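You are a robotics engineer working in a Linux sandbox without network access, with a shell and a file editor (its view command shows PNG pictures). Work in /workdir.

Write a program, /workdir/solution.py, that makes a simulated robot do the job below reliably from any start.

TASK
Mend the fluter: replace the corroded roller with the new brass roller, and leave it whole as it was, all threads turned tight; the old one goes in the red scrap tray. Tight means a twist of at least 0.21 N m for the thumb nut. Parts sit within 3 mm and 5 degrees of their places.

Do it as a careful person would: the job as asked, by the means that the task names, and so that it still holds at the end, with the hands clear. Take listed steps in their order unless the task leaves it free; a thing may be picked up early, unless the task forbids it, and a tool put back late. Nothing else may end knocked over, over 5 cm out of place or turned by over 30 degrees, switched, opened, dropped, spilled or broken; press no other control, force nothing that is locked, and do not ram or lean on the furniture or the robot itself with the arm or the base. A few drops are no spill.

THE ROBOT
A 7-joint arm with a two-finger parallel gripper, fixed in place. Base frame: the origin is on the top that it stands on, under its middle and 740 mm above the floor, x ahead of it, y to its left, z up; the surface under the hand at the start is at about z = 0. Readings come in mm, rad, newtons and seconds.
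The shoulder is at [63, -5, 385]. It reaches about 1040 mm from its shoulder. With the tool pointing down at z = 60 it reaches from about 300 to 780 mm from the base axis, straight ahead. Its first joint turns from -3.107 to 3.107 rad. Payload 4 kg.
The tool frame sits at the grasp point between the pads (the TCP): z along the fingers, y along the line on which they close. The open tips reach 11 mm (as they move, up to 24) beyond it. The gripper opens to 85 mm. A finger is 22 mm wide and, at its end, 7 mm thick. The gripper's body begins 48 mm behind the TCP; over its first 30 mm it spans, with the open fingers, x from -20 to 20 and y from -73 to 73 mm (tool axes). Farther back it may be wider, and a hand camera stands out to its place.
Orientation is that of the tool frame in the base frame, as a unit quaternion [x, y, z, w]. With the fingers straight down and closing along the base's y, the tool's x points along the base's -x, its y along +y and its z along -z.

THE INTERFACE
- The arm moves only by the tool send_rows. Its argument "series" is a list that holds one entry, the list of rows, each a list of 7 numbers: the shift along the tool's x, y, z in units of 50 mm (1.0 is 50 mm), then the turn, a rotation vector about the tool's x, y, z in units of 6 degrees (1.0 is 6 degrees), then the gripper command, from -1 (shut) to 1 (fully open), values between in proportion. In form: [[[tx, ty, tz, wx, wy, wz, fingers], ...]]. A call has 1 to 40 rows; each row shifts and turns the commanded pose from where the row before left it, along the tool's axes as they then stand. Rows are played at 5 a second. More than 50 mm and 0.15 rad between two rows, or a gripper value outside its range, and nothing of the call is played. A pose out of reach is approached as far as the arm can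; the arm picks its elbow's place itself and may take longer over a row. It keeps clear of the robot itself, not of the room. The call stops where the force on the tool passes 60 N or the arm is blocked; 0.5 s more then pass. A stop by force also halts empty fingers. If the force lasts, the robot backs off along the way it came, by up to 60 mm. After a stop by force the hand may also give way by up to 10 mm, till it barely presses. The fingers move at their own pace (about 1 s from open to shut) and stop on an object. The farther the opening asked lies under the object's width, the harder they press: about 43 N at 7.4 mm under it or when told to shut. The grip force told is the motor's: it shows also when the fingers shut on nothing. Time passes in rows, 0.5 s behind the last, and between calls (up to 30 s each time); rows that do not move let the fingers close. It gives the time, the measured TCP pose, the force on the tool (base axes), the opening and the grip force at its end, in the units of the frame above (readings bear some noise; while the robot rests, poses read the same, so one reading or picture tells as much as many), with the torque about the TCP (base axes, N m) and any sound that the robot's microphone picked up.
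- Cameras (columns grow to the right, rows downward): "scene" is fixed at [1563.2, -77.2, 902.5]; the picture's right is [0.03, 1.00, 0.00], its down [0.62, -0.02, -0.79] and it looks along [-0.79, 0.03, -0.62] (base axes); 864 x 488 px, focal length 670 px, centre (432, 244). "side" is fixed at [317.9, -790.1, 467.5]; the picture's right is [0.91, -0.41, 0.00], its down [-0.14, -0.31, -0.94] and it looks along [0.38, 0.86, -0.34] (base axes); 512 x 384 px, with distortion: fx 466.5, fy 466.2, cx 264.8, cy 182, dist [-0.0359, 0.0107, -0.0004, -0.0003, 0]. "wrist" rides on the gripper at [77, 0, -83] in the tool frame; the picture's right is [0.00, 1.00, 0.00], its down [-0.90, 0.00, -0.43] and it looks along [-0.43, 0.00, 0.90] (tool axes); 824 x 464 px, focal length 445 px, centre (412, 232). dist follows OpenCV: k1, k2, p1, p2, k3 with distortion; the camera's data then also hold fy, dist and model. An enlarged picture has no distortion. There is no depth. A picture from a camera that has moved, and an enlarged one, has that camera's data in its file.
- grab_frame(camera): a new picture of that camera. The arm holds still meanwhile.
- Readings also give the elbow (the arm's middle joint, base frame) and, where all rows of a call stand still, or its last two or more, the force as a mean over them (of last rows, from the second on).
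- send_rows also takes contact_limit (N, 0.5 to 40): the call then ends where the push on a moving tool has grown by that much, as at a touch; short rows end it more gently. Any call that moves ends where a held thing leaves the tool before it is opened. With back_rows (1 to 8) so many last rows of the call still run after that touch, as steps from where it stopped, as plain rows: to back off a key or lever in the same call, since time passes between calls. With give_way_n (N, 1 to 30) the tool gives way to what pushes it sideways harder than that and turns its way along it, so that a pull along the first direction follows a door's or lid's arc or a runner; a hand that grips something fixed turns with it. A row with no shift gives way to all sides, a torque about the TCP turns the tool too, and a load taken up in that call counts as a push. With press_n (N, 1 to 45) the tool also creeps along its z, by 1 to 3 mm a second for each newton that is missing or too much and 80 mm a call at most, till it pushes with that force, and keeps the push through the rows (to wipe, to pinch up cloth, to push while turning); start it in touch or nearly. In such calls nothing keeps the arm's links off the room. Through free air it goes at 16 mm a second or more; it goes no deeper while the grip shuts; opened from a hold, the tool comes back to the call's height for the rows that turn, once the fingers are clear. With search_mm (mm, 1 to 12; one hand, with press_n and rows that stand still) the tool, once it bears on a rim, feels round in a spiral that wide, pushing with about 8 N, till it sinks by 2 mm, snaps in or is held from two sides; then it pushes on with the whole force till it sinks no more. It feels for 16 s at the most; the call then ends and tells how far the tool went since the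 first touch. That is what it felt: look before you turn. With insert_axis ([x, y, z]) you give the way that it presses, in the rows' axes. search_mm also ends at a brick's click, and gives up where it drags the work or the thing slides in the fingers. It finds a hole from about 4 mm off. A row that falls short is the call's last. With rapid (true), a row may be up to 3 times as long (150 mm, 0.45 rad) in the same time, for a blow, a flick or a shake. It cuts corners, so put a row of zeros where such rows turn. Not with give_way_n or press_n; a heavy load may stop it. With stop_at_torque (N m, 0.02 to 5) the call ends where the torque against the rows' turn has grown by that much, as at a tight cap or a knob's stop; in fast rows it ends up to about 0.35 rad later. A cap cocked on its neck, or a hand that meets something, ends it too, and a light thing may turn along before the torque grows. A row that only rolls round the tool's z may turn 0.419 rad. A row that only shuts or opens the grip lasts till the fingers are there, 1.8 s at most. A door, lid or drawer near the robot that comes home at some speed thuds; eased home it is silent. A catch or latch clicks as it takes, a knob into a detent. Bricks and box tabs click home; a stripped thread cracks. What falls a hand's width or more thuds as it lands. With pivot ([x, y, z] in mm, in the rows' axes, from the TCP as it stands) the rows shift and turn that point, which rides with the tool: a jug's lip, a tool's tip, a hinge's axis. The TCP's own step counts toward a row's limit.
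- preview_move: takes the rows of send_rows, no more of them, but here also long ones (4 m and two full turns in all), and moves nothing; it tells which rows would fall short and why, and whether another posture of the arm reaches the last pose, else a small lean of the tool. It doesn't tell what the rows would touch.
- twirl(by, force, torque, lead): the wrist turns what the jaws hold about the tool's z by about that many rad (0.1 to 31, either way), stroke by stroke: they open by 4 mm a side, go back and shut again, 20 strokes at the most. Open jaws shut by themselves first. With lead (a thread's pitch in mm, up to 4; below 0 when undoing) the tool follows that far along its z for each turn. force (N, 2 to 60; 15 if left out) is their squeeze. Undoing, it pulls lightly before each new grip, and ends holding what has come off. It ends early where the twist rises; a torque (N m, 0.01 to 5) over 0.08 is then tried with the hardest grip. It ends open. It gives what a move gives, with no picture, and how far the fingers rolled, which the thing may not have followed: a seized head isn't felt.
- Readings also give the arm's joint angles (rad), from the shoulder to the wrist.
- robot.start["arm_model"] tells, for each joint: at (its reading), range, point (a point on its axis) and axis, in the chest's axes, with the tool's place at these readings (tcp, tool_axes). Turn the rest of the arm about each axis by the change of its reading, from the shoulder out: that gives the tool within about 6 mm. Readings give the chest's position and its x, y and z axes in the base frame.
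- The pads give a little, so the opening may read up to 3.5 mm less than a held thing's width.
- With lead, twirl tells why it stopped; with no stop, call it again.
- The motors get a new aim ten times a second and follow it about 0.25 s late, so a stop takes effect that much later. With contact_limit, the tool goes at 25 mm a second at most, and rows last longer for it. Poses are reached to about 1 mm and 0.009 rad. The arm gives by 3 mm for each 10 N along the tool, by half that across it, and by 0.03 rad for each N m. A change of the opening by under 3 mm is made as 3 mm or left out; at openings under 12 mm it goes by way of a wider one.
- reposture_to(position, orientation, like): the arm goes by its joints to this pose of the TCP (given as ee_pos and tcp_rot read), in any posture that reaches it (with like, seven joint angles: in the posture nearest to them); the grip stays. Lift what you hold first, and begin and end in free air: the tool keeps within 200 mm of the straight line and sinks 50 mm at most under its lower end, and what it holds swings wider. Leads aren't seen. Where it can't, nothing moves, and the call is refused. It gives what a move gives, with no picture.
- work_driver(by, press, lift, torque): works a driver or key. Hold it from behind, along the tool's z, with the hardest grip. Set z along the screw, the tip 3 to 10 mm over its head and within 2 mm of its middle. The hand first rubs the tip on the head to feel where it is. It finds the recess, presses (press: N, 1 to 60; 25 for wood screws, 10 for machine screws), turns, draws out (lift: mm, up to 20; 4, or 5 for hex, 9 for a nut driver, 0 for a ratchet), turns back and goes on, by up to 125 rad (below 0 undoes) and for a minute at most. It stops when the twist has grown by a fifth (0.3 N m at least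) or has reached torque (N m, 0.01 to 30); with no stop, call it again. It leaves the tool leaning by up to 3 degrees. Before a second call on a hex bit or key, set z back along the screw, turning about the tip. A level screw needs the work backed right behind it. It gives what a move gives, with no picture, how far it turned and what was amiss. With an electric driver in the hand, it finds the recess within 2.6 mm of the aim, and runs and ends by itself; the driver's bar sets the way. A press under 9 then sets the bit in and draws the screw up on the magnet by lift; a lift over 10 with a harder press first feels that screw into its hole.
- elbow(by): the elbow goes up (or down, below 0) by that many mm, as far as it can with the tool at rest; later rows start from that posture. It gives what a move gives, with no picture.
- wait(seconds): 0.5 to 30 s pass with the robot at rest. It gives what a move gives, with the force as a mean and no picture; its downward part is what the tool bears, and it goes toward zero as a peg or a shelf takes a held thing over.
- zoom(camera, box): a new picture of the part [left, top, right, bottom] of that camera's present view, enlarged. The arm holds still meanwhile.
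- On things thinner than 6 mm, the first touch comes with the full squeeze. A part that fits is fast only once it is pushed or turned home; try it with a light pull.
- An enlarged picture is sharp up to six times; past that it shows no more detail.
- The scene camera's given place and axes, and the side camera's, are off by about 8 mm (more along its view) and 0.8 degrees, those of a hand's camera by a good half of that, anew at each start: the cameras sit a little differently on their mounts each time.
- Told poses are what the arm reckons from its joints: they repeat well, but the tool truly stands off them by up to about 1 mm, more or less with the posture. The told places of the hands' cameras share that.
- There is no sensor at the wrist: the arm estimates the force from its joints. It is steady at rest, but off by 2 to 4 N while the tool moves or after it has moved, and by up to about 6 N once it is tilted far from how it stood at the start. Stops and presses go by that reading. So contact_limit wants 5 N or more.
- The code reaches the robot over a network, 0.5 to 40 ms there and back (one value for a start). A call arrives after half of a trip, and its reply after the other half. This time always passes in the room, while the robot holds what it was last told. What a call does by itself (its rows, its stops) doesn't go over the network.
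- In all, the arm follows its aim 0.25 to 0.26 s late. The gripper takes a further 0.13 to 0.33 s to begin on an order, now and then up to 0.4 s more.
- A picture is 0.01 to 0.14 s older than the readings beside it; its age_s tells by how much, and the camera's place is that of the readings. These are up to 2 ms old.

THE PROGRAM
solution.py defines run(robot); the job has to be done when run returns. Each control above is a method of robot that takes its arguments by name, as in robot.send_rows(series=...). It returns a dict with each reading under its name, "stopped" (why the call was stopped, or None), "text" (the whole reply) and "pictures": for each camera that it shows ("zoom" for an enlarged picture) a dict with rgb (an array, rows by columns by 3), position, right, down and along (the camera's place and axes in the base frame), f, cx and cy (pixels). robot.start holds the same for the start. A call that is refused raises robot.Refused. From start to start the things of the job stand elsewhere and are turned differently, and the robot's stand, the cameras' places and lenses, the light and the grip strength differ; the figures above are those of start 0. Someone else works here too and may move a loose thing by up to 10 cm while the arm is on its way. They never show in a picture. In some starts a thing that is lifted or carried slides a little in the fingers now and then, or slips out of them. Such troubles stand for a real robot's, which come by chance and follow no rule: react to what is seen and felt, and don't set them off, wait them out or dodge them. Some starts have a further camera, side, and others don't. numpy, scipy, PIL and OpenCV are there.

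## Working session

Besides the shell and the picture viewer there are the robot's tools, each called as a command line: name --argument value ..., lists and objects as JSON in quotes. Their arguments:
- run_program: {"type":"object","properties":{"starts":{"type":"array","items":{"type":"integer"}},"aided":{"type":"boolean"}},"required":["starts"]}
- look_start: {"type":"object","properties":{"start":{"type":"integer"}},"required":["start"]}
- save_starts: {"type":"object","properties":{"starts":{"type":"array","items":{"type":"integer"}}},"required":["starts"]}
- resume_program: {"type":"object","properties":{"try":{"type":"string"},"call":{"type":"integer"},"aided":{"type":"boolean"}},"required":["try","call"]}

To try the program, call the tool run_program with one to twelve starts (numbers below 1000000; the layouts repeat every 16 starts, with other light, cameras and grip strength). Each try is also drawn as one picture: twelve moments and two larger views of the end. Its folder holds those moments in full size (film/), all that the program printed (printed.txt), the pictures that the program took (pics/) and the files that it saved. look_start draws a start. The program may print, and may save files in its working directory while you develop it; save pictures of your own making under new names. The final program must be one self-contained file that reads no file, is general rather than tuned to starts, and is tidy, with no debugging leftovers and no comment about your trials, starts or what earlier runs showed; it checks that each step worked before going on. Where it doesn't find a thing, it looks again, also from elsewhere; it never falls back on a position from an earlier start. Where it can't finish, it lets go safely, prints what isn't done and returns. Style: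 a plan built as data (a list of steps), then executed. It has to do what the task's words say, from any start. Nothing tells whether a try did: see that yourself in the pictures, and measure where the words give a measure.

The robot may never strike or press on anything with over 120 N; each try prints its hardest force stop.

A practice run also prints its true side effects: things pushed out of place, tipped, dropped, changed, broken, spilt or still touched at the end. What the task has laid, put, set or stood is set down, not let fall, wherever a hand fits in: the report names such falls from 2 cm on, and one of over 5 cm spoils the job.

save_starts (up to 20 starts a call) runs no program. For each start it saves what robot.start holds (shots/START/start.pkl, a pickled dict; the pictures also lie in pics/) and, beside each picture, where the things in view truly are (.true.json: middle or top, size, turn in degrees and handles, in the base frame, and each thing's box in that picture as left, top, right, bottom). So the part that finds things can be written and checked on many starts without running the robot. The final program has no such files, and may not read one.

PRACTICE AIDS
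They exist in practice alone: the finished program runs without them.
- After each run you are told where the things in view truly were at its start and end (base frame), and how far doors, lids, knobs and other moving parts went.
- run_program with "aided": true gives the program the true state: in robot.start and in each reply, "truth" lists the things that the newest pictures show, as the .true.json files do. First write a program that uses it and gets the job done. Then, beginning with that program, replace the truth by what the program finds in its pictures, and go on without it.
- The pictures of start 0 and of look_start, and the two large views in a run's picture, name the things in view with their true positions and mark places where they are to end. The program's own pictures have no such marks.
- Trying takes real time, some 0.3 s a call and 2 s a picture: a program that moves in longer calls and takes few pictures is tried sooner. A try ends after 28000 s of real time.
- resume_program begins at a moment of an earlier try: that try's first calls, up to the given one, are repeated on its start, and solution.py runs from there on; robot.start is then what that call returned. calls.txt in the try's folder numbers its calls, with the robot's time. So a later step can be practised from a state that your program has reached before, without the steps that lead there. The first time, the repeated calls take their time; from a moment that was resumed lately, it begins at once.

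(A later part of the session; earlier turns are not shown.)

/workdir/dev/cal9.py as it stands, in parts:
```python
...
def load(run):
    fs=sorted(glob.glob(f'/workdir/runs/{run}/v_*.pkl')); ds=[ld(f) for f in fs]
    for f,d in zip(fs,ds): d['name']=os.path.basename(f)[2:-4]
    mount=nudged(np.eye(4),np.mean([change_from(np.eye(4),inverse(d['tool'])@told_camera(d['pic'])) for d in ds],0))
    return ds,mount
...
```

```bash
cd /workdir/dev; cat p2_shapes.py
```

```text
# ----------------------------------------------------------------------------------------------
# Shapes of the things. Board axes: x along the fluter toward its knob, z up from the table top.
# ----------------------------------------------------------------------------------------------


class Solid:
    """A box, or a cylinder about the given axis, whose ribs may stand out in its outline.

    A hole shows only its upper rim and hides nothing.
    """

    def __init__(self, centre, size, axis=None, edges=True, hole=False, ribs=0.0):
        self.centre = np.array(centre, float)
        self.half = np.array(size, float) / 2
        self.axis, self.edges, self.hole, self.ribs = axis, edges, hole, ribs

    def outline(self, eye, spacing):
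        """Points on the edges that face the eye, and the edges' directions there."""
        eye = eye - self.centre
        parts = self.box_edges(eye, spacing) if self.axis is None else self.cylinder_edges(eye, spacing)
        parts = list(parts) or [(np.zeros((0, 3)), np.zeros((0, 3)))]
        return np.vstack([p for p, _ in parts]) + self.centre, np.vstack([d for _, d in parts])

    def straight(self, through, axis, spacing):
        count = max(1, int(2 * self.half[axis] / spacing))
        direction = np.eye(3)[axis]
        along = (np.arange(count) + 1.0) / (count + 1) * 2 - 1
        return through + np.outer(along * self.half[axis], direction), np.tile(direction, (count, 1))

    def box_edges(self, eye, spacing):
        for axis in range(3):
            a, b = (axis + 1) % 3, (axis + 2) % 3
            for side_a, side_b in ((1, 1), (1, -1), (-1, 1), (-1, -1)):
                if side_a * eye[a] > self.half[a] or side_b * eye[b] > self.half[b]:
                    through = np.zeros(3)
                    through[a], through[b] = side_a * self.half[a], side_b * self.half[b]
                    yield self.straight(through, axis, spacing)

    def cylinder_edges(self, eye, spacing):
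        axis, a, b = np.roll(np.eye(3), -self.axis, axis=0)
        radius, half = self.half @ a, self.half @ axis
        angles = np.linspace(0, 2 * np.pi, max(12, int(2 * np.pi * radius / spacing)), endpoint=False)
        outward = np.outer(np.cos(angles), a) + np.outer(np.sin(angles), b)
        for side in (1, -1):
            shown = (side * (eye @ axis) > half) | ((outward @ eye > radius) & (not self.hole))
            yield (radius * outward + side * half * axis)[shown], np.cross(axis, outward)[shown]
        distance, radius = np.hypot(eye @ a, eye @ b), radius + self.ribs
        if distance > radius and not self.hole:
            for side in (1, -1):
                angle = np.arctan2(eye @ b, eye @ a) + side * np.arccos(radius / distance)
                yield self.straight(radius * (np.cos(angle) * a + np.sin(angle) * b), self.axis, spacing)

    def entry(self, starts, ends, margin=0.0):
        """The share of each segment at which it enters the solid, grown by the margin; 1 where it does not."""
        starts, ways = np.broadcast_to(starts - self.centre, ends.shape), ends - starts + 1e-9
        half = np.maximum(self.half + margin, 0.01)
        near, far = (-half - starts) / ways, (half - starts) / ways
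        enter, leave = np.minimum(near, far).max(axis=1), np.maximum(near, far).min(axis=1)
        if self.axis is not None:
            across = [k for k in range(3) if k != self.axis]
            s, w = starts[:, across], ways[:, across]
            a, b, c = (w * w).sum(1), (s * w).sum(1), (s * s).sum(1) - half[across[0]] ** 2
            root = np.sqrt(np.maximum(b * b - a * c, 0))
            enter, leave = np.maximum(enter, (-b - root) / a), np.minimum(leave, (-b + root) / a)
        enter = np.maximum(enter, 0)
        return np.where(enter < np.minimum(leave, 1), enter, 1.0)


class Line:
    """A single straight edge that hides nothing."""

    edges = hole = True

    def __init__(self, start, end):
        self.start, self.way = np.array(start, float), np.subtract(end, start, dtype=float)

    def outline(self, eye, spacing):
        count = max(1, int(length(self.way) / spacing))
        shares = (np.arange(count) + 0.5) / count
        return self.start + np.outer(shares, self.way), np.tile(self.way / length(self.way), (count, 1))


def block(x, y, bottom, top, size_x, size_y, **more):
    return Solid((x, y, (bottom + top) / 2), (size_x, size_y, top - bottom), **more)


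def disc(x, y, bottom, top, diameter, **more):
    return block(x, y, bottom, top, diameter, diameter, axis=2, **more)


def shaft(left, right, diameter, **more):
    return Solid(((left + right) / 2, 0, 0), (right - left, diameter, diameter), axis=0, **more)


class Body:
    """A rigid thing. Its pose is in the base frame, or in the tool's frame while it is held."""

    def __init__(self, name, solids, held=False):
        self.name, self.solids, self.held = name, solids, held
        self.pose = np.eye(4)

    def outline(self, eye, spacing):
        parts = [s.outline(eye, spacing) for s in self.solids if s.edges]
        return np.vstack([p for p, _ in parts]), np.vstack([d for _, d in parts])

    def skin(self):
        """Points all over the body."""
        return np.vstack([self.outline(1e4 * eye, 4.0)[0] for eye in grid((-1, 1), (-1, 0, 1), (-1, 0, 1))[:, :3, 3]])

    def crosses(self, starts, ends, margin):
        hit = np.zeros(len(ends), bool)
        for solid in self.solids:
            if not solid.hole:
                hit |= solid.entry(starts, ends, margin) < 1
        return hit


MAT, MAT_SIZE, MAT_MIDDLE = 9.0, (720.0, 310.0), -15.0
STUDS = ((55.0, -17.0), (-55.0, 17.0))
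STUD_TOP = 111.0
CRADLES = {"new": (225.0, -5.0), "left": (-235.0, 95.0), "right": (225.0, 95.0)}
BARS = (-235.0, -5.0)


def board_solids():
    solids = [block(0, MAT_MIDDLE, 0, MAT, *MAT_SIZE)]
    for side in (1, -1):
        solids += [block(side * 83, y, MAT, 16, 24, 8) for y in (55, -55)]
        solids += [block(side * 100, 0, MAT, 16, 8, 24), block(BARS[0] + side * 30, BARS[1], MAT, 25.5, 10, 70)]
        for x, y in CRADLES.values():
            solids.append(block(x + side * 56, y, MAT, 29, 10, 24))
            solids += [block(x + side * 56, y + prong, 29, 39.5, 10, 7) for prong in (8.5, -8.5)]
    return solids


def stud_solids(x=0.0, y=0.0):
    return [disc(x, y, 90, STUD_TOP - 1.2, 8), disc(x, y, STUD_TOP - 1.2, STUD_TOP, 6)]


def frame_solids():
    solids = [block(0, 0, MAT, 21, 190, 100)]
    for x, y in STUDS:
        solids += [block(x, 0, 21, 42, 16, 56, edges=False)] + stud_solids(x, y)
        solids += [block(x, cheek, 21, 90, 16, 23.2) for cheek in (16.3, -16.3)]
    return solids


def roller_solids(knob=False):
    """Origin in the middle of the fluted part."""
    right = [shaft(45.2, 72.7, 8), shaft(72.7, 86, 39.4, ribs=0.2)] if knob else [shaft(45.2, 67, 8)]
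    return [shaft(-45.2, 45.2, 25.6, ribs=1.05), shaft(-67, -45.2, 8)] + right


def yoke_solids():
    """Origin in the middle of the upper face."""
    return [block(0, 0, -9, 0, 144, 54)] + [disc(x, y, -9, 0, 10.2, hole=True) for x, y in STUDS] \
        + [disc(x, 0, -21.5, -9, 7, edges=False) for x, _ in STUDS]


def nut_solids():
    """Origin in the middle of the upper face."""
    return [disc(0, 0, -9, 0, 29.2, ribs=0.3), disc(0, 0, -14, 0, 8.4, hole=True), disc(0, 0, -14, -9, 15)]


def tray_solids():
    """Origin under the middle of the floor; the round corners are left out."""
    solids = [block(0, 0, 0, 4, 172, 78, edges=False)]
    for side in (1, -1):
        solids += [block(0, side * 39, 0, 26, 172, 3, edges=False), block(side * 86, 0, 0, 26, 3, 78, edges=False)]
        for x, y, z in ((87.5, 40.5, 0.5), (89, 41, 25.5)):
            solids += [Line((-82, side * y, z), (82, side * y, z)), Line((side * x, -34, z), (side * x, 34, z))]
    return solids


def hand_solids(opening):
    """The edges of the pads, and rough hulls of fingers, gripper and camera, in the tool's axes."""
    tip, solids = tip_reach(opening), []
    for side in (1, -1):
        inner, outer = side * (opening / 2 + 0.35), side * (opening / 2 + 7.2)
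        solids += [Line((-11, inner, tip - 36), (-11, inner, tip - 6)), Line((-5, inner, tip), (5, inner, tip)),
                   Line((9.7, inner + side, tip - 1.3), (9.7, outer - side, tip - 1.3)),
                   Line((11, outer, tip - 36), (11, outer, tip - 5)),
                   Line((11, inner + 2 * side, tip - 37.5), (11, outer - side, tip - 37.5)),
                   block(0, side * (opening / 2 + 3.5), tip - 38, tip + 0.5, 23, 8.5, edges=False),
                   block(0, side * (opening / 2 + 11), tip - 60, tip - 8, 18, 9, edges=False),
                   block(0, side * (opening / 4 + 35), tip - 75, tip - 38, 40, 50 - opening / 4, edges=False)]
    return solids + [block(0, 0, -120, -46, 44, 146, edges=False)]


@lru_cache
def hand_undersides(opening):
    """Points on the faces of the hand that lead as it comes down, in the tool's axes."""
    profile = np.array([(0, 0, 10), (7, 0, 10), (13, 4, 7), (16, 12, 7), (20, 20, 7), (25, 30, 7), (31, 39, 13),
                        (49 - opening / 4, 62, 13), (67 - opening / 2, 85, 13)])
    profile = np.vstack([np.linspace(a, b, 3, endpoint=False) for a, b in zip(profile, profile[1:])])
    fingers = [(x, side * (opening / 2 + outward), tip_reach(opening) - back)
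               for outward, back, half in profile for x in np.linspace(-half, half, 5) for side in (1, -1)]
    body = [(x, y, z) for x, z in ((-55, -76), (-38, -62), (-20, -48), (0, -48), (20, -48), (42, -67), (64, -86),
                                   (88, -72), (100, -96)) for y in np.linspace(-20, 20, 7)]
    wrist = [(50 * np.cos(angle), 50 * np.sin(angle), z) for angle in np.arange(8) * np.pi / 4 for z in range(-350, -100, 40)]
    return np.array(fingers + body + wrist)


class Relief:
    """The height of the things' tops over each millimetre of the board, with the leaflet leaning back behind it."""

    CORNER, TOP = np.array([520, 320]), 300.0

    def __init__(self, board, bodies):
        self.to_grid = pose(*self.CORNER) @ inverse(board)
        x, y = np.indices(2 * self.CORNER) - self.CORNER[:, None, None]
        self.heights = np.clip(2.0 * (y - 155), 0, 285) * (np.abs(x) < 330)
        for body in bodies:
            for solid in body.solids:
                if not solid.hole:
                    self.add(solid, self.to_grid @ body.pose)
        self.heights = cv2.GaussianBlur(self.heights, (0, 0), 1.0)

    def add(self, solid, place):
        middle, half = carry(place, solid.centre)[:2], np.abs(place[:2, :3]) @ solid.half
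        low, high = (np.clip(end, 0, 2 * self.CORNER).astype(int) for end in (middle - half, middle + half + 2))
        patch = self.heights[low[0]:high[0], low[1]:high[1]]
        cells = np.indices(patch.shape + (1,)).reshape(3, -1).T + (*low, 0)
        entry = solid.entry(carry(inverse(place), cells + (0, 0, self.TOP)), carry(inverse(place), cells))
        np.maximum(patch, self.TOP * (1 - entry).reshape(patch.shape), out=patch)

    def depths(self, points, place):
        """How far the points, given in the axes of that place, lie under the relief."""
        points = carry(self.to_grid @ place, points)
        cells = np.clip(np.rint(points[:, :2]).astype(int), 0, 2 * self.CORNER - 1)
        return self.heights[cells[:, 0], cells[:, 1]] - points[:, 2]


def joined(name, bodies):
    """One rigid body from several that stand parallel, with the axes of the first."""
    whole = Body(name, [])
    for body in bodies:
        offset = (inverse(bodies[0].pose) @ body.pose)[:3, 3]
        for solid in copy.deepcopy(body.solids):
            solid.centre += offset
            whole.solids.append(solid)
    return whole
```

```bash
cd /workdir/dev; cat p3_fit.py; cat rs.py lib.py ld.py; ls ../runs
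```

```text
# ----------------------------------------------------------------------------------------------
# Fitting shapes to the edges in pictures
# ----------------------------------------------------------------------------------------------

PIXEL_NOISE = 1.5
FAINTEST_EDGE = 2.5
FEWEST_POINTS = 14


class View:
    """One picture with its camera; for the hand's camera also the tool's pose and the fingers."""

    def __init__(self, picture, mount=None, opening=None):
        rgb = np.ascontiguousarray(picture["rgb"])
        self.f, self.centre = picture["f"], np.array([picture["cx"], picture["cy"]]) - 0.5
        if picture.get("dist") is not None:
            lens = np.array([[self.f, 0, self.centre[0]], [0, picture.get("fy", self.f), self.centre[1]], [0, 0, 1]])
            rgb = cv2.undistort(rgb, lens, np.array(picture["dist"], float), None,
                                np.array([[self.f, 0, self.centre[0]], [0, self.f, self.centre[1]], [0, 0, 1]]))
        self.image = cv2.GaussianBlur(rgb.astype(np.float32), (0, 0), 0.7)
        self.told = told_camera(picture)
        self.camera, self.tool, self.fingers = self.told, None, None
        self.edge_maps, self.novelty = {}, 1.0
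        if mount is not None:
            self.tool = self.told @ inverse(mount)
            self.fingers = Body("fingers", hand_solids(opening), held=True)

    def halved(self):
        """The view at half the size, in which flutes and knurls close to the camera blur into outlines."""
        small = copy.copy(self)
        small.image = cv2.GaussianBlur(cv2.resize(self.image, None, fx=0.5, fy=0.5, interpolation=cv2.INTER_AREA),
                                       (0, 0), 0.6)
        small.f, small.centre, small.edge_maps = self.f / 2, (self.centre + 0.5) / 2 - 0.5, {}
        return small

    def beside(self, bodies):
        """The view with the edges of these bodies faded out of its edge maps."""
        rest = copy.copy(self)
        rest.edge_maps, rest.novelty = {}, np.ones(self.image.shape[:2], np.float32)
        for body in bodies:
            _, _, pixels, normals = self.outline(body, bodies)
            for pixel, along in zip(pixels, 4 * normals[:, ::-1] * (1, -1)):
                cv2.line(rest.novelty, *np.rint([pixel - along, pixel + along]).astype(int).tolist(), 0.3, 4)
        return rest

    def place_of(self, body):
        return self.tool @ body.pose if body.held else body.pose

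    def project(self, points, body_pose=np.eye(4)):
        seen = carry(inverse(self.camera) @ body_pose, points)
        return seen[..., :2] / np.maximum(seen[..., 2:], 1.0) * self.f + self.centre

    def inside(self, pixels, border=3):
        height, width = self.image.shape[:2]
        return ((pixels > border) & (pixels < np.array([width, height]) - 1 - border)).all(axis=-1)

    def colours(self, pixels):
        pixels = pixels.astype(np.float32)
        return cv2.remap(self.image, pixels[..., 0], pixels[..., 1], cv2.INTER_LINEAR,
                         borderMode=cv2.BORDER_REPLICATE)

    def unhidden(self, points, others):
        """Which points (base frame) lie in the picture and behind none of the bodies."""
        shown = self.inside(self.project(points))
        for other in list(others) + [self.fingers] * (self.fingers is not None):
            to_other = inverse(self.place_of(other))
            shown[shown] = ~other.crosses(carry(to_other, self.camera[:3, 3]), carry(to_other, points[shown]), -0.35)
        return shown

    def outline(self, body, others):
        """The body's visible edge points and directions (its own axes), and their pixels and normals."""
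        place = self.place_of(body)
        eye = carry(inverse(place), self.camera[:3, 3])
        points, directions = body.outline(eye, 6.0 * min(length(eye), 400.0) / self.f)
        shown = self.inside(self.project(points, place)) if body is self.fingers else \
            self.unhidden(carry(place, points), [body] + [o for o in others if o is not body])
        points, directions = points[shown], directions[shown]
        pixels = self.project(points, place)
        along = self.project(points + 0.1 * directions, place) - pixels
        clear = length(along) > 0.025 * self.f / length(points - eye)
        along = along[clear] / length(along[clear])[:, None]
        return points[clear], directions[clear], pixels[clear], along[:, ::-1] * (1, -1)

    def edges_near(self, pixels, normals, reach):
        """For each pixel the offset along its normal to the likeliest edge, and that edge's strength."""
        if len(pixels) == 0:
            return np.zeros(0), np.zeros(0)
        offsets = np.arange(-reach - 1.5, reach + 1.51, 0.5)
        line = pixels[:, None] + offsets[None, :, None] * normals[:, None]
        along = (normals[:, ::-1] * (1, -1))[:, None]
        profile = np.mean([self.colours(line + k * along) for k in (-2, -1, 0, 1, 2)], axis=0)
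        slope = length(profile[:, 2:] - profile[:, :-2]) / np.sqrt(3)
        before, here, after = slope[:, :-2], slope[:, 1:-1], slope[:, 2:]
        offsets = offsets[2:-2]
        merit = np.sqrt(np.minimum(here, 30)) * np.exp(-0.5 * (offsets / reach) ** 2)
        merit *= (here >= before) & (here > after) & (here > FAINTEST_EDGE)
        best = np.arange(len(pixels)), merit.argmax(axis=1)
        fine = 0.25 * (after[best] - before[best]) / np.maximum(2 * here[best] - before[best] - after[best], 1e-3)
        return offsets[best[1]] + np.clip(fine, -0.25, 0.25), here[best] * (merit[best] > 0)

    def support(self, body, others):
        """The share of the body's visible edges that the picture shows; a body all but hidden gets none."""
        _, directions, pixels, normals = self.outline(body, others)
        if len(pixels) < FEWEST_POINTS:
            return 0.0
        offsets, strengths = self.edges_near(pixels, normals, 2.0)
        return float(balanced(directions) @ (np.minimum(strengths / 6, 1) * np.clip(2.2 - np.abs(offsets), 0, 1)))

    def exposure(self, body, others):
        """The share of the body's outline that nothing else hides."""
        eye = carry(inverse(body.pose), self.camera[:3, 3])
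        return self.unhidden(carry(body.pose, body.outline(eye, 4.0)[0]), [o for o in others if o is not body]).mean()

    def edge_map(self, slack):
        """For each of eight directions, how clear an edge runs that way within slack pixels."""
        if slack not in self.edge_maps:
            dx, dy = (cv2.Sobel(self.image, cv2.CV_32F, *order, scale=0.25) for order in ((1, 0), (0, 1)))
            xx, yy, xy = (dx * dx).mean(axis=2), (dy * dy).mean(axis=2), (dx * dy).mean(axis=2)
            strength, direction = np.sqrt(xx + yy), 0.5 * np.arctan2(-2 * xy, yy - xx)
            clearness = self.novelty * strength ** 2 / (strength ** 2 + 12.0 ** 2)
            window = cv2.getStructuringElement(cv2.MORPH_ELLIPSE, (2 * slack + 1,) * 2)
            maps = [cv2.dilate(clearness * np.clip(5 * np.cos(2 * (direction - k * np.pi / 8)) - 3.6, 0, 1), window)
                    for k in range(8)]
            self.edge_maps[slack] = np.pad(maps, ((0, 0), (1, 1), (1, 1)), constant_values=0.3).astype(np.float32)
        return self.edge_maps[slack]

    def likeness(self, points, directions, places, slack):
        """For each place (base frame), how well the picture shows the edge points there."""
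        maps, weights, scores = self.edge_map(slack), balanced(directions), []
        for first in range(0, len(places), 4000):
            seen = (inverse(self.camera) @ places[first:first + 4000]).astype(np.float32)
            x, y, z = (seen[:, :3, :3] @ points.T.astype(np.float32) + seen[:, :3, 3:]).transpose(1, 0, 2)
            dx, dy, dz = (seen[:, :3, :3] @ directions.T.astype(np.float32)).transpose(1, 0, 2)
            x, y = x / np.maximum(z, 1), y / np.maximum(z, 1)
            slot = np.rint(np.arctan2(dy - y * dz, dx - x * dz) * (8 / np.pi)).astype(int) % 8
            columns = np.clip(x * self.f + (self.centre[0] + 1.5), 0, maps.shape[2] - 1).astype(int)
            rows = np.clip(y * self.f + (self.centre[1] + 1.5), 0, maps.shape[1] - 1).astype(int)
            scores.append(maps[slot, rows, columns] @ weights)
        return np.concatenate(scores)

    def slack_for(self, place, step):
        """The pixels that half a step of a search makes at that place."""
        return int(np.clip(round(0.5 * step * self.f / length(place[:3, 3] - self.camera[:3, 3])), 1, 12))


def balanced(directions):
    """Weights that let the edges along a body count as much as those across it."""
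    along = np.abs(directions[:, 0]) > 0.7
    weights = 1 / (np.where(along, along.sum(), (~along).sum()) + 4.0)
    return weights / weights.sum()


def told_camera(picture):
    matrix = np.eye(4)
    axes = np.column_stack([picture["right"], picture["down"], picture["along"]])
    matrix[:3, :3] = Rotation.from_matrix(axes).as_matrix()
    matrix[:3, 3] = picture["position"]
    return matrix


def leverage(frame, points, pulls):
    """How the residuals change as the frame moves and turns in its own axes with the points fixed to it."""
    points, pulls = carry(inverse(frame), points), pulls @ frame[:3, :3]
    return np.hstack([pulls, np.cross(points, pulls)])


def fit(views, loose, others, reaches=(6, 4, 2.5, 2), mount_error=None, fingers=False):
    """Moves the loose bodies, given as {body: (expected pose, spread of its six freedoms)}, onto the edges.

    With mount_error, the hand camera's error on its mount is fitted too, and returned.
    """
    calibrating = mount_error is not None
    slots = {body: slice(6 * k, 6 * k + 6) for k, body in enumerate(loose)}
    spreads = [spread for _, spread in loose.values()]
    slack = {view: np.eye(4) for view in views}
    if calibrating:
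        spreads += [[5, 5, 5, 0.01, 0.01, 0.01]] + [[0.3, 0.3, 0.3, 1e-3, 1e-3, 1e-3]] * len(views)
        slots.update({key: slice(6 * k, 6 * k + 6) for k, key in enumerate(["mount", *views], len(loose))})
    stiffness = 1 / np.concatenate(spreads).astype(float) ** 2
    for reach in reaches:
        matches = []
        for view in views:
            for body in list(loose) + [view.fingers] * fingers:
                points, _, pixels, normals = view.outline(body, others)
                offsets, strengths = view.edges_near(pixels, normals, reach)
                weights = np.minimum(strengths / 10, 1)
                matches.append((view, body, points, normals, (pixels * normals).sum(1) + offsets, weights))
        for _ in range(4):
            drift = [change_from(expected, body.pose) for body, (expected, _) in loose.items()]
            if calibrating:
                drift += [change_from(np.eye(4), m) for m in (mount_error, *slack.values())]
            normal, push = np.diag(stiffness), -stiffness * np.concatenate(drift)
            for view, body, points, normals, targets, weights in matches:
                place = view.place_of(body) if body.held else slack[view] @ body.pose
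                points = carry(place, points)
                pixels = view.project(points)
                misses = (pixels * normals).sum(1) - targets
                depths = carry(inverse(view.camera), points)[:, 2:]
                outward = ((pixels - view.centre) * normals).sum(1, keepdims=True)
                pulls = np.hstack([view.f * normals, -outward]) / depths @ view.camera[:3, :3].T
                slopes = np.zeros((len(points), len(stiffness)))
                if body in slots:
                    slopes[:, slots[body]] = leverage(place, points, pulls)
                if calibrating:
                    slopes[:, slots["mount"]] = -leverage(view.camera, points, pulls)
                    slopes[:, slots[view]] = leverage(slack[view], points, pulls) * (not body.held)
                trust = weights / (1 + (misses / (0.35 * reach)) ** 2) ** 2 / PIXEL_NOISE ** 2
                normal += slopes.T @ (slopes * trust[:, None])
                push -= slopes.T @ (misses * trust)
            change = np.linalg.solve(normal, push)
            for body in loose:
                body.pose = nudged(body.pose, change[slots[body]])
            if calibrating:
                mount_error = nudged(mount_error, change[slots["mount"]])
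                for view in views:
                    slack[view] = nudged(slack[view], change[slots[view]])
                    view.camera = view.told @ mount_error
    return mount_error


def peaks(poses, scores, points, apart, count):
    """The best poses, no two of which put the points at nearly the same places."""
    order = np.argsort(-scores)[:3000]
    corners = points[:: max(1, len(points) // 8)]
    places = corners @ poses[order, :3, :3].transpose(0, 2, 1) + poses[order, None, :3, 3]
    found = []
    while len(order) and len(found) < count:
        found.append(poses[order[0]])
        other = length(places - places[0]).max(axis=1) > apart
        order, places = order[other], places[other]
    return found


def locate(view, body, others, reach, spread, step=1.5):
    """Searches round the body's pose, so far in each freedom, and fits it. Returns the support."""
    start = body.pose
    points, directions, _, _ = view.outline(body, others)
    if len(points) < FEWEST_POINTS:
        return 0.0
    steps = [step] * 3 + [step / max(length(points).max(), 30.0)] * 3
    poses = start @ grid(*[span(*pair) for pair in zip(reach, steps)])
    places = view.tool @ poses if body.held else poses
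    scores = view.likeness(points, directions, places, view.slack_for(view.place_of(body), step))
    scores -= 0.002 * length(poses[:, :3, 3] - start[:3, 3])
    results = []
    for candidate in [start] + peaks(poses, scores, points, 1.5 * step, 5):
        body.pose = candidate
        fit([view], {body: (candidate, spread)}, others, (4, 2.5, 2))
        results.append((view.support(body, others), body.pose))
    support, body.pose = max(results, key=lambda result: result[0])
    return support


def sightings(view, body, spots, yaws, step, count, roll=0.0):
    """The likeliest poses of the body, lying at one of the spots and turned by one of the yaws."""
    upward = np.array([0, np.sin(roll), np.cos(roll)])
    points, directions = body.outline(1e4 * upward, 2.0)
    level = np.flatnonzero(np.abs(directions @ upward) < 0.9)
    level = level[::max(1, len(level) // 70)]
    points, directions = points[level], directions[level]
    spots = spots[view.inside(view.project(spots))]
    if len(spots) == 0:
        return []
    poses = np.tile(grid(roll=roll, yaw=yaws), (len(spots), 1, 1))
    poses[:, :3, 3] = np.repeat(spots, len(yaws), axis=0)
    slack = view.slack_for(flat(*np.median(spots, axis=0)), 1.4 * step)
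    clutter = view.likeness(points, np.cross(directions, upward), poses, slack)
    return peaks(poses, view.likeness(points, directions, poses, slack) - 0.7 * clutter, points, 4 * step, count)


def triangulate(views, body, sighting, roll, heights, slopes):
    """Of the poses that look like the sighting from the last view, the one that all views show best."""
    eye, ends = views[-1].camera[:3, 3], carry(sighting, [(-45, 0, 0), (45, 0, 0)])
    levels = np.reshape([height + slope * np.array([-45, 45]) for height in heights for slope in slopes], (-1, 2, 1))
    ends = eye + (ends - eye) * (levels - eye[2]) / (ends[:, 2:] - eye[2])
    way = ends[:, 1] - ends[:, 0]
    turns = [np.full(len(way), roll), -np.arcsin(way[:, 2] / length(way)), np.arctan2(way[:, 1], way[:, 0])]
    poses = np.tile(np.eye(4), (len(way), 1, 1))
    poses[:, :3, :3], poses[:, :3, 3] = Rotation.from_euler("xyz", np.transpose(turns)).as_matrix(), ends.mean(axis=1)
    scores = -0.05 * np.abs(turns[1])
    for view in views:
        points, directions = body.outline(carry(inverse(sighting), view.camera[:3, 3]), 4.0)
        scores += view.likeness(points, directions, poses, 2)
    return poses[scores.argmax()]


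def spots_round(centre, reach, step):
    return grid(span(reach, step), span(reach, step))[:, :3, 3] + centre
# replay saved states offline
from lib import *
import pickle,json,types
class FakeRobot:
    class Refused(Exception): pass
    def __init__(s): s.start=pickle.load(open('/workdir/shots/0/start.pkl','rb'))
def states(run): return pickle.load(open(f'/workdir/runs/{run}/states.pkl','rb'))
def picture(run,call):
    calls=[int(l.split()[0]) for l in open(f'/workdir/runs/{run}/calls.txt') if 'grab_frame' in l]
    fs=sorted((f for f in glob.glob(f'/workdir/runs/{run}/pics/*.json') if 'true' not in f and not os.path.basename(f).startswith('000')),key=lambda f:int(os.path.basename(f).split('_')[0]))
    if call not in calls: raise IndexError
    f=fs[calls.index(call)-len(calls)]; p=json.load(open(f))
    p['rgb']=cv2.imread(f[:-4]+'png')[...,::-1]; return p
def restore(run,call,S=None):
    st=(S or states(run))[call]; j=Job(FakeRobot()); b=j.bench
    for n,d in st['bodies'].items(): b.named[n].__dict__.update(copy.deepcopy(d))
    b.mounts,b.mount_error=st['mounts'],st['mount_error']; j.arm.aim=st['aim']
    j.arm.reading=dict(j.arm.reading,ee_pos=st['tool'][:3,3],tcp_rot=Rotation.from_matrix(st['tool'][:3,:3]).as_quat(),width=st['width'])
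    try:
        v=View(picture(run,call),nudged(np.eye(4),np.median(b.mounts,axis=0)),st['width']); v.camera=v.told@b.mount_error
    except IndexError: v=None
    return j,v,st
TN={'yoke':'green yoke','top roller':'top roller','corroded roller':'corroded roller','brass roller':'new brass roller','tray':'red scrap tray','frame':'fluter frame','knob-side nut':'thumb nut','far nut':'thumb nut'}
OFF={'yoke':(0,0,-10.75),'top roller':(9.5,0,0),'tray':(0,0,13),'frame':(0,0,60),'knob-side nut':(0,0,-7),'far nut':(0,0,-7)}
def true_pose(st,b):
    ts=[t for t in st['truth'] or [] if t['name']==TN[b.name] and 'centre' in t]
    if not ts: return None
    p=st['tool']@b.pose if b.held else b.pose
    t=min(ts,key=lambda t:length(p[:3,3]-t['centre']))
    return flat(*t['centre'],np.radians(t['yaw']))@pose(*-np.array(OFF.get(b.name,(0,0,0))))
import sys,os,glob
_d=os.path.dirname(os.path.abspath(__file__))
for _f in sorted(glob.glob(_d+'/p[0-9]_*.py')): exec(compile(open(_f).read(),_f,'exec'))
from ld import ld,sheet
np.set_printoptions(suppress=True,linewidth=170,precision=2)
def draw(view,bodies,others,sc=1,reach=2):
    im=cv2.resize(np.clip(view.image,0,255).astype(np.uint8),None,fx=sc,fy=sc,interpolation=cv2.INTER_CUBIC)
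    for b in bodies:
        _,_,px,n=view.outline(b,others); o,s=view.edges_near(px,n,reach)
        for p,oo,ss in zip(px,o,s):
            c=(0,255,255) if ss>0 and abs(oo)<1.5 else (255,0,255)
            cv2.circle(im,tuple(int(round(x)) for x in ((p+0.5)*sc-0.5)*16),16,c,-1,cv2.LINE_AA,4)
    return im
import pickle, cv2, glob, numpy as np, sys
def ld(f):
    d=pickle.load(open(f,'rb')); p=d['pic']
    if p['rgb'].ndim<3: p['rgb']=cv2.imdecode(p['rgb'],1)
    return d
def sheet(ims,out='/tmp/m.png',cols=2,sc=1.0,names=None):
    ims=[cv2.resize(i,None,fx=sc,fy=sc,interpolation=cv2.INTER_AREA if sc<=1 else cv2.INTER_CUBIC) for i in ims]
    h=max(i.shape[0] for i in ims);w=max(i.shape[1] for i in ims); rows=(len(ims)+cols-1)//cols
    M=np.zeros((rows*h,cols*w,3),np.uint8)
    for k,i in enumerate(ims):
        y,x=k//cols*h,k%cols*w; M[y:y+i.shape[0],x:x+i.shape[1]]=i[...,::-1]
        if names: cv2.putText(M,names[k],(x+3,y+12),0,0.45,(255,255,0),1)
    cv2.imwrite(out,M)
if __name__=='__main__':
    fs=sys.argv[3:]; sheet([ld(f)['pic']['rgb'] for f in fs],cols=int(sys.argv[1]),sc=float(sys.argv[2]),names=[f[-34:-4] for f in fs])
002_start4
003_start4
004_start4
005_start4
006_start4
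007_start4
008_start4
009_start0
009_start10
009_start11
011_start0
011_start1
012_start0
013_start0
014_start10
014_start11
014_start12
014_start13
014_start2
014_start3
014_start4
014_start5
014_start6
014_start7
014_start8
014_start9
015_start2
016_start2
017_start2
018_start2
```

```bash
cd /workdir; cut -c1-210 runs/018_start2/log.txt | sed -n 1,70p; grep -n "joint" runs/018_start2/calls.txt | head -3; head -c 1200 runs/018_start2/calls.txt
```

```text
 241  436.2 STEP 11 _flip knob-side nut
 243  441.4     feel False [46.6, 104.5, 91.7, -44.8, -0.0] goal z 95.0 [1.0, -1.1, -0.4]
 245  442.1   inspect knob-side nut 0.97 [46.5, 103.8, 23.0, -0.0, -0.0] ERR [-0.3, -0.6, 0.0] yaw 1.0 tilt 0 | F [-0.1, -0.7, 0.0, -0.1] ERR [0.0, -1.1, 0.0] yaw -0.1 
 245  442.1     grasp cost 3.5 clash -1.8 [-7.4, -0.0, 21.4, 54.7] open 43.4 lean 55
 248  452.1     feel False [4.1, 103.8, 50.8, 0.2, 54.6] goal z 52.7 [-1.8, -1.9, 1.0]
 249  454.5     feel False [33.2, 104.4, 31.1, 0.2, 54.6] goal z 32.5 [-0.7, -2.6, -0.3]
 250  456.0     grip 30.0 43.8 [33.2, 104.5, 31.7, 0.3, 54.7]
 254  469.7     feel False [102.0, 98.4, 56.2, -30.1, -35.3] goal z 56.8 [-0.2, 0.1, -0.3]
 255  473.7     feel True [101.5, 98.8, 37.1, -30.3, -35.3] goal z 33.8 [-0.1, -1.4, -0.7]
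 257  476.1   turn_over [102.1, 98.0, 36.8, -30.0, -35.3] [85.6, 108.1, 23.9, 155.6, -89.9] up 0.00 [1.08, 1.54, 0.79, 0.38, 2.47, -1.93, -2.9]
 257  476.1     grasp cost 3.6 clash -0.6 [3.8, -0.0, 18.2, 54.7] open 43.4 lean 35
 260  485.8     feel False [55.8, 125.3, 64.9, -30.1, 34.9] goal z 65.2 [-0.6, -1.8, 1.1]
 261  488.1     feel False [73.1, 115.7, 36.1, -30.0, 35.4] goal z 36.6 [0.7, -2.0, -0.9]
 262  489.8     grip 29.3 43.6 [73.0, 115.8, 36.1, -30.0, 35.4]
 266  506.5     feel False [33.3, 105.4, 51.4, 179.8, -54.6] goal z 51.7 [-1.1, -3.0, 0.6]
 267  510.4     feel True [32.8, 105.4, 33.3, 179.9, -54.6] goal z 28.7 [-0.8, -3.0, -0.4]
 269  512.6   turn_over [32.3, 105.0, 31.7, 180.0, -54.7] [45.5, 105.4, 19.6, 0.0, -0.1] up 1.00 [-0.49, 1.65, -0.98, 2.17, -0.39, -0.27, -0.87]
 269  512.6 FLIPPED
 269  512.6 STEP 12 move knob-side nut knob-side stud
 276  522.2   spot knob-side nut 2 0.93 [44.7, 104.7, 9.9, -90.0, 0.0] up -1.00 ERR [-0.2, -0.6, 0.9] yaw 77.0 tilt 180
 279  527.1   inspect knob-side nut 0.95 [45.1, 104.6, 9.9, -90.0, -0.2] ERR [0.3, -0.8, 0.9] yaw 77.0 tilt 180 | F [-0.4, -0.9, 0.0, -0.1] ERR [-0.3, -1.3, 0.0] yaw -0.1
 279  527.1     grasp cost 3.5 clash -1.9 [-11.2, -0.0, 23.4, 55.0] open 43.4 lean 54
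 281  535.9     feel False [2.6, 104.7, 52.0, 0.3, 54.3] goal z 53.0 [-1.5, -1.6, 0.0]
 282  538.2     feel False [32.0, 105.0, 32.3, 0.3, 54.3] goal z 32.6 [-0.5, -3.4, -0.1]
 283  539.7     grip 29.3 44.2 [31.9, 105.0, 32.4, 0.3, 54.3]
 287  553.1     feel False [105.4, 96.0, 56.5, -30.0, -34.9] goal z 56.4 [-0.1, 0.0, -1.4]
 288  557.1     feel True [105.7, 96.6, 36.9, -30.1, -34.8] goal z 33.4 [0.4, -0.2, 0.0]
 290  559.6   turn_over [105.7, 96.0, 36.4, -30.0, -35.0] [86.1, 107.8, 24.0, -79.3, -89.7] up -0.00 [1.08, 1.55, 0.78, 0.35, 2.47, -1.94, -2.91]
 295  565.7    REACH ['out of reach, approached as far as the arm can: row 2 (row 2: joint 7 at its end (1 is at the shoulder); short by 22.0 mm and 0.0 rad)']
 296  567.2    REACH ['out of reach, approached as far as the arm can: row 1 (row 1: joint 6, 7 at its end (1 is at the shoulder); short by 28.0 mm and 0.0 rad)']
 296  567.9 !! TROUBLE in find the arm does not reach far enough [67.7, 40.0, 259.5, -89.5, 0.0] 85.2
 303  572.5    REACH ['out of reach, approached as far as the arm can: row 2 (row 2: joint 6, 7 at its end (1 is at the shoulder); short by 21.0 mm and 0.0 rad)']
 304  573.6    REACH ['out of reach, approached as far as the arm can: row 1 (row 1: joint 6, 7 at its end (1 is at the shoulder); short by 29.0 mm and 0.0 rad)']
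 304  574.4 !! TROUBLE in find the arm does not reach far enough [66.6, 38.6, 260.5, -89.5, -0.1] 85.2
 311  579.1    REACH ['out of reach, approached as far as the arm can: row 2 (row 2: joint 6, 7 at its end (1 is at the shoulder); short by 22.0 mm and 0.0 rad)']
 312  580.4    REACH ['out of reach, approached as far as the arm can: row 1 (row 1: joint 6, 7 at its end (1 is at the shoulder); short by 29.0 mm and 0.0 rad)']
 312  581.1 !! TROUBLE in find the arm does not reach far enough [65.8, 38.5, 260.2, -90.0, -0.1] 85.2
 319  585.7    REACH ['out of reach, approached as far as the arm can: row 2 (row 2: joint 6, 7 at its end (1 is at the shoulder); short by 21.0 mm and 0.0 rad)']
 320  586.8    REACH ['out of reach, approached as far as the arm can: row 1 (row 1: joint 6, 7 at its end (1 is at the shoulder); short by 29.0 mm and 0.0 rad)']
 320  587.6 !! TROUBLE in find the arm does not reach far enough [66.4, 38.6, 260.1, -90.0, 0.0] 85.2
 327  592.1    REACH ['out of reach, approached as far as the arm can: row 2 (row 2: joint 7 at its end (1 is at the shoulder); short by 22.0 mm and 0.0 rad)']
 328  593.3    REACH ['out of reach, approached as far as the arm can: row 1 (row 1: joint 6, 7 at its end (1 is at the shoulder); short by 29.0 mm and 0.0 rad)']
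 328  594.0 !! TROUBLE in find the arm does not reach far enough [66.3, 38.3, 259.4, -89.8, 0.2] 85.2
 335  598.8    REACH ['out of reach, approached as far as the arm can: row 2 (row 2: joint 6, 7 at its end (1 is at the shoulder); short by 22.0 mm and 0.0 rad)']
 336  599.9    REACH ['out of reach, approached as far as the arm can: row 1 (row 1: joint 6, 7 at its end (1 is at the shoulder); short by 29.0 mm and 0.0 rad)']
 336  600.6 !! TROUBLE in find the arm does not reach far enough [66.0, 37.5, 260.3, -90.0, 0.1] 85.2
 343  605.1    REACH ['out of reach, approached as far as the arm can: row 2 (row 2: joint 7 at its end (1 is at the shoulder); short by 22.0 mm and 0.0 rad)']
 344  606.2    REACH ['out of reach, approached as far as the arm can: row 1 (row 1: joint 6, 7 at its end (1 is at the shoulder); short by 29.0 mm and 0.0 rad)']
 344  606.9 !! TROUBLE in find the arm does not reach far enough [65.5, 38.6, 259.5, -90.1, -0.0] 85.2
 351  611.7    REACH ['out of reach, approached as far as the arm can: row 2 (row 2: joint 6, 7 at its end (1 is at the shoulder); short by 21.0 mm and 0.0 rad)']
 352  612.8    REACH ['out of reach, approached as far as the arm can: row 1 (row 1: joint 6, 7 at its end (1 is at the shoulder); short by 29.0 mm and 0.0 rad)']
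 352  613.6 !! TROUBLE in find the arm does not reach far enough [66.1, 39.2, 259.7, -89.5, -0.1] 85.2
 352  613.6 !! FAILED the arm does not reach far enough
 352  613.6 STEP 13 recover
 355  616.5 END
1 0.1 s grab_frame
2 6.7 s send_rows
3 7.5 s send_rows
4 7.5 s grab_frame
5 10.0 s send_rows
6 10.7 s send_rows
7 10.7 s grab_frame
8 13.7 s send_rows
9 14.4 s send_rows
10 14.4 s grab_frame
11 18.6 s send_rows
12 19.3 s send_rows
13 19.4 s grab_frame
14 20.5 s send_rows
15 22.8 s send_rows
16 25.5 s send_rows
17 27.0 s send_rows
18 31.7 s send_rows
19 33.0 s send_rows
20 37.5 s send_rows
21 39.0 s send_rows
22 43.6 s send_rows
23 44.9 s send_rows
24 49.5 s send_rows
25 51.0 s send_rows
26 55.6 s send_rows
27 58.0 s send_rows
28 63.3 s send_rows
29 64.8 s send_rows
30 69.4 s send_rows
31 72.3 s send_rows
32 77.6 s send_rows
33 79.2 s send_rows
34 83.7 s send_rows
35 85.8 s send_rows
36 90.4 s send_rows
37 91.9 s send_rows
38 96.6 s send_rows
39 97.9 s send_rows
40 102.6 s send_rows
41 104.3 s send_rows
42 108.8 s send_rows
43 111.0 s send_rows
44 115.7 s send_rows
45 117.2 s send_rows
46 121.8 s send_rows
47 122.9 s send_rows
48 124.4 s send_rows
49 125.2 s send_rows
50 129.1 s send_rows
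51 130.7 s send_rows
52 131.4 s send_rows
53 131.4 s grab_frame
54 132.3 s send_rows
55 135.4 s send_rows
56 136.7 s send_rows
57 137.9 s send_rows
58 138.8 s send_rows
59 139.6 s send_rows
60 139.
```

```bash
cd /workdir/dev; python3 -c "
import pickle
s=pickle.load(open('/workdir/shots/0/start.pkl','rb'))
print(s.keys()); print(s['arm_model']); print(s['text'])
"
```

```text
dict_keys(['stopped', 'text', 'clock', 'ee_pos', 'tcp_rot', 'ft_force', 'ft_torque', 'width', 'gripper_force', 'joint angles', 'elbow', 'chest position', 'chest axes', 'pictures', 'arm_model'])
{'at': [0.55449, 0.47316, -0.20996, 1.56992, 0.10612, 1.11073, 2.35288], 'range': [[-3.05433, 3.05433], [-2.19911, 2.19911], [-3.05433, 3.05433], [0.03491, 2.53073], [-3.05433, 3.05433], [-2.04204, 2.04204], [-3.05433, 3.05433]], 'point': [[60.0, 0.0, -128.3], [62.8, -4.6, 0.0], [147.7, 40.5, 187.3], [224.9, 95.6, 375.2], [352.1, 232.8, 283.1], [418.8, 300.3, 235.9], [418.6, 300.3, 68.5]], 'axis': [[0.0, 0.0, 1.0], [-0.5265, 0.8502, 0.0], [-0.3874, -0.2399, -0.8901], [-0.6726, 0.7339, 0.0949], [-0.6309, -0.6357, 0.4448], [-0.7098, 0.7044, 0.0], [0.0007, 0.0006, 1.0]], 'slides': [False, False, False, False, False, False, False], 'tcp': [418.5, 300.2, -73.6], 'tool_axes': [[-1.0, -0.0005, 0.0007], [-0.0005, 1.0, -0.0006], [-0.0007, -0.0006, -1.0]]}
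clock: 0.0
ee_pos: [418.3, 300.2, 311.3]
tcp_rot: [0.0, 1.0, 0.0, 0.0]
ft_force: [0.0, 0.0, 0.1]
ft_torque: [0.0, 0.01, 0.0]
width: 85.2
gripper_force: 0.0
joint angles: [0.555, 0.473, -0.209, 1.569, 0.106, 1.11, 2.353]
elbow: [225.0, 96.1, 759.9]
chest position: [0.1, 0.0, 384.8]
chest axes: [[1.0, 0.0002, 0.0], [-0.0002, 1.0, 0.0], [0.0, 0.0, 1.0]]
```

```bash
cd /workdir; ls runs/014_start10 runs/014_start2; for s in 2 3 4 5 6 7 8 9 10 11 12 13; do echo "== $s"; grep -E "spot|TROUBLE|FAILED|SOUND" runs/014_start$s/printed.txt | cut -c1-170 | head -8; done
```

```text
runs/014_start10:
calls.txt
film
film.png
pics
printed.txt
solution.py
states.pkl

runs/014_start2:
calls.txt
film
film.png
pics
printed.txt
solution.py
states.pkl
== 2
  10   14.4   spot tray 0.89 [225.2, -105.3, 9.0, 0.0, 0.0] ERR [0.2, -0.8, -0.0] yaw 0.0 tilt 0
== 3
  11   16.5   spot tray 0.87 [177.2, -115.5, 9.0, -3.5, -0.0] ERR [-0.2, -0.9, -0.0] yaw 0.3 tilt 0
== 4
  11   15.3   spot tray 1.00 [89.7, -113.1, 9.0, -0.6, 0.0] ERR [0.2, 0.2, 0.0] yaw 0.4 tilt 0
== 5
  11   15.5   spot tray 0.91 [227.2, -105.1, 9.0, -0.1, -0.0] ERR [1.8, -0.3, -0.0] yaw -0.1 tilt 0
== 6
  11   15.2   spot tray 0.84 [225.2, -105.3, 9.0, 0.1, -0.0] ERR [0.2, -0.4, -0.0] yaw 0.1 tilt 0
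== 7
  10   15.5   spot tray 0.99 [226.0, -105.5, 9.0, -0.5, -0.0] ERR [1.1, 0.4, -0.0] yaw -0.4 tilt 0
== 8
  10   13.0   spot tray 0.92 [225.6, -105.2, 9.0, 0.0, 0.0] ERR [0.3, -1.5, 0.0] yaw -0.3 tilt 0
== 9
  10   13.4   spot tray 0.84 [242.5, -100.8, 9.0, -10.5, 0.0] ERR [2.6, 0.3, -0.0] yaw -1.4 tilt 0
== 10
  11   16.5   spot tray 0.78 [-0.7, -10.4, 9.0, 1.7, -0.0] ERR [-209.9, 86.5, 0.0] yaw 15.7 tilt 0
 183  358.5 !! TROUBLE in lower the arm does not reach far enough [-3.7, -8.9, 83.1, 179.5, 0.3] 25.6
 224  409.6 !! TROUBLE in lower the arm does not reach far enough [0.1, 29.6, 54.4, -179.4, -1.0] 25.2
 251  445.8 !! TROUBLE in lower the arm does not reach far enough [-0.9, 27.2, 63.9, -179.3, -0.3] 23.1
 278  482.5 !! TROUBLE in lower the arm does not reach far enough [-2.2, 27.7, 64.1, -178.6, -0.1] 25.6
 298  509.1   spot corroded roller 0.83 [240.3, 93.6, 22.0, 0.6, -0.0] ERR [-1.1, -2.0, -16.0] yaw 0.5 tilt 31
 306  523.7   spot corroded roller 0.86 [233.9, 94.8, 22.0, 0.3, 0.0] ERR [-7.5, -0.8, -16.0] yaw 0.2 tilt 31
 313  535.1   spot corroded roller 0.75 [244.3, 94.8, 22.0, -0.1, -0.0] ERR [2.9, -0.8, -16.0] yaw -0.2 tilt 31
== 11
  11   15.2   spot tray 0.96 [225.6, -105.2, 9.0, 0.0, 0.0] ERR [1.0, 0.9, 0.0] yaw 0.2 tilt 0
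== 12
  11   14.4   spot tray 0.99 [225.7, -105.1, 9.0, 0.0, -0.0] ERR [0.7, -0.4, 0.0] yaw -0.0 tilt 0
== 13
  11   15.5   spot tray 0.96 [225.4, -104.7, 9.0, -0.1, 0.0] ERR [1.2, 1.2, -0.0] yaw 0.1 tilt 0
```

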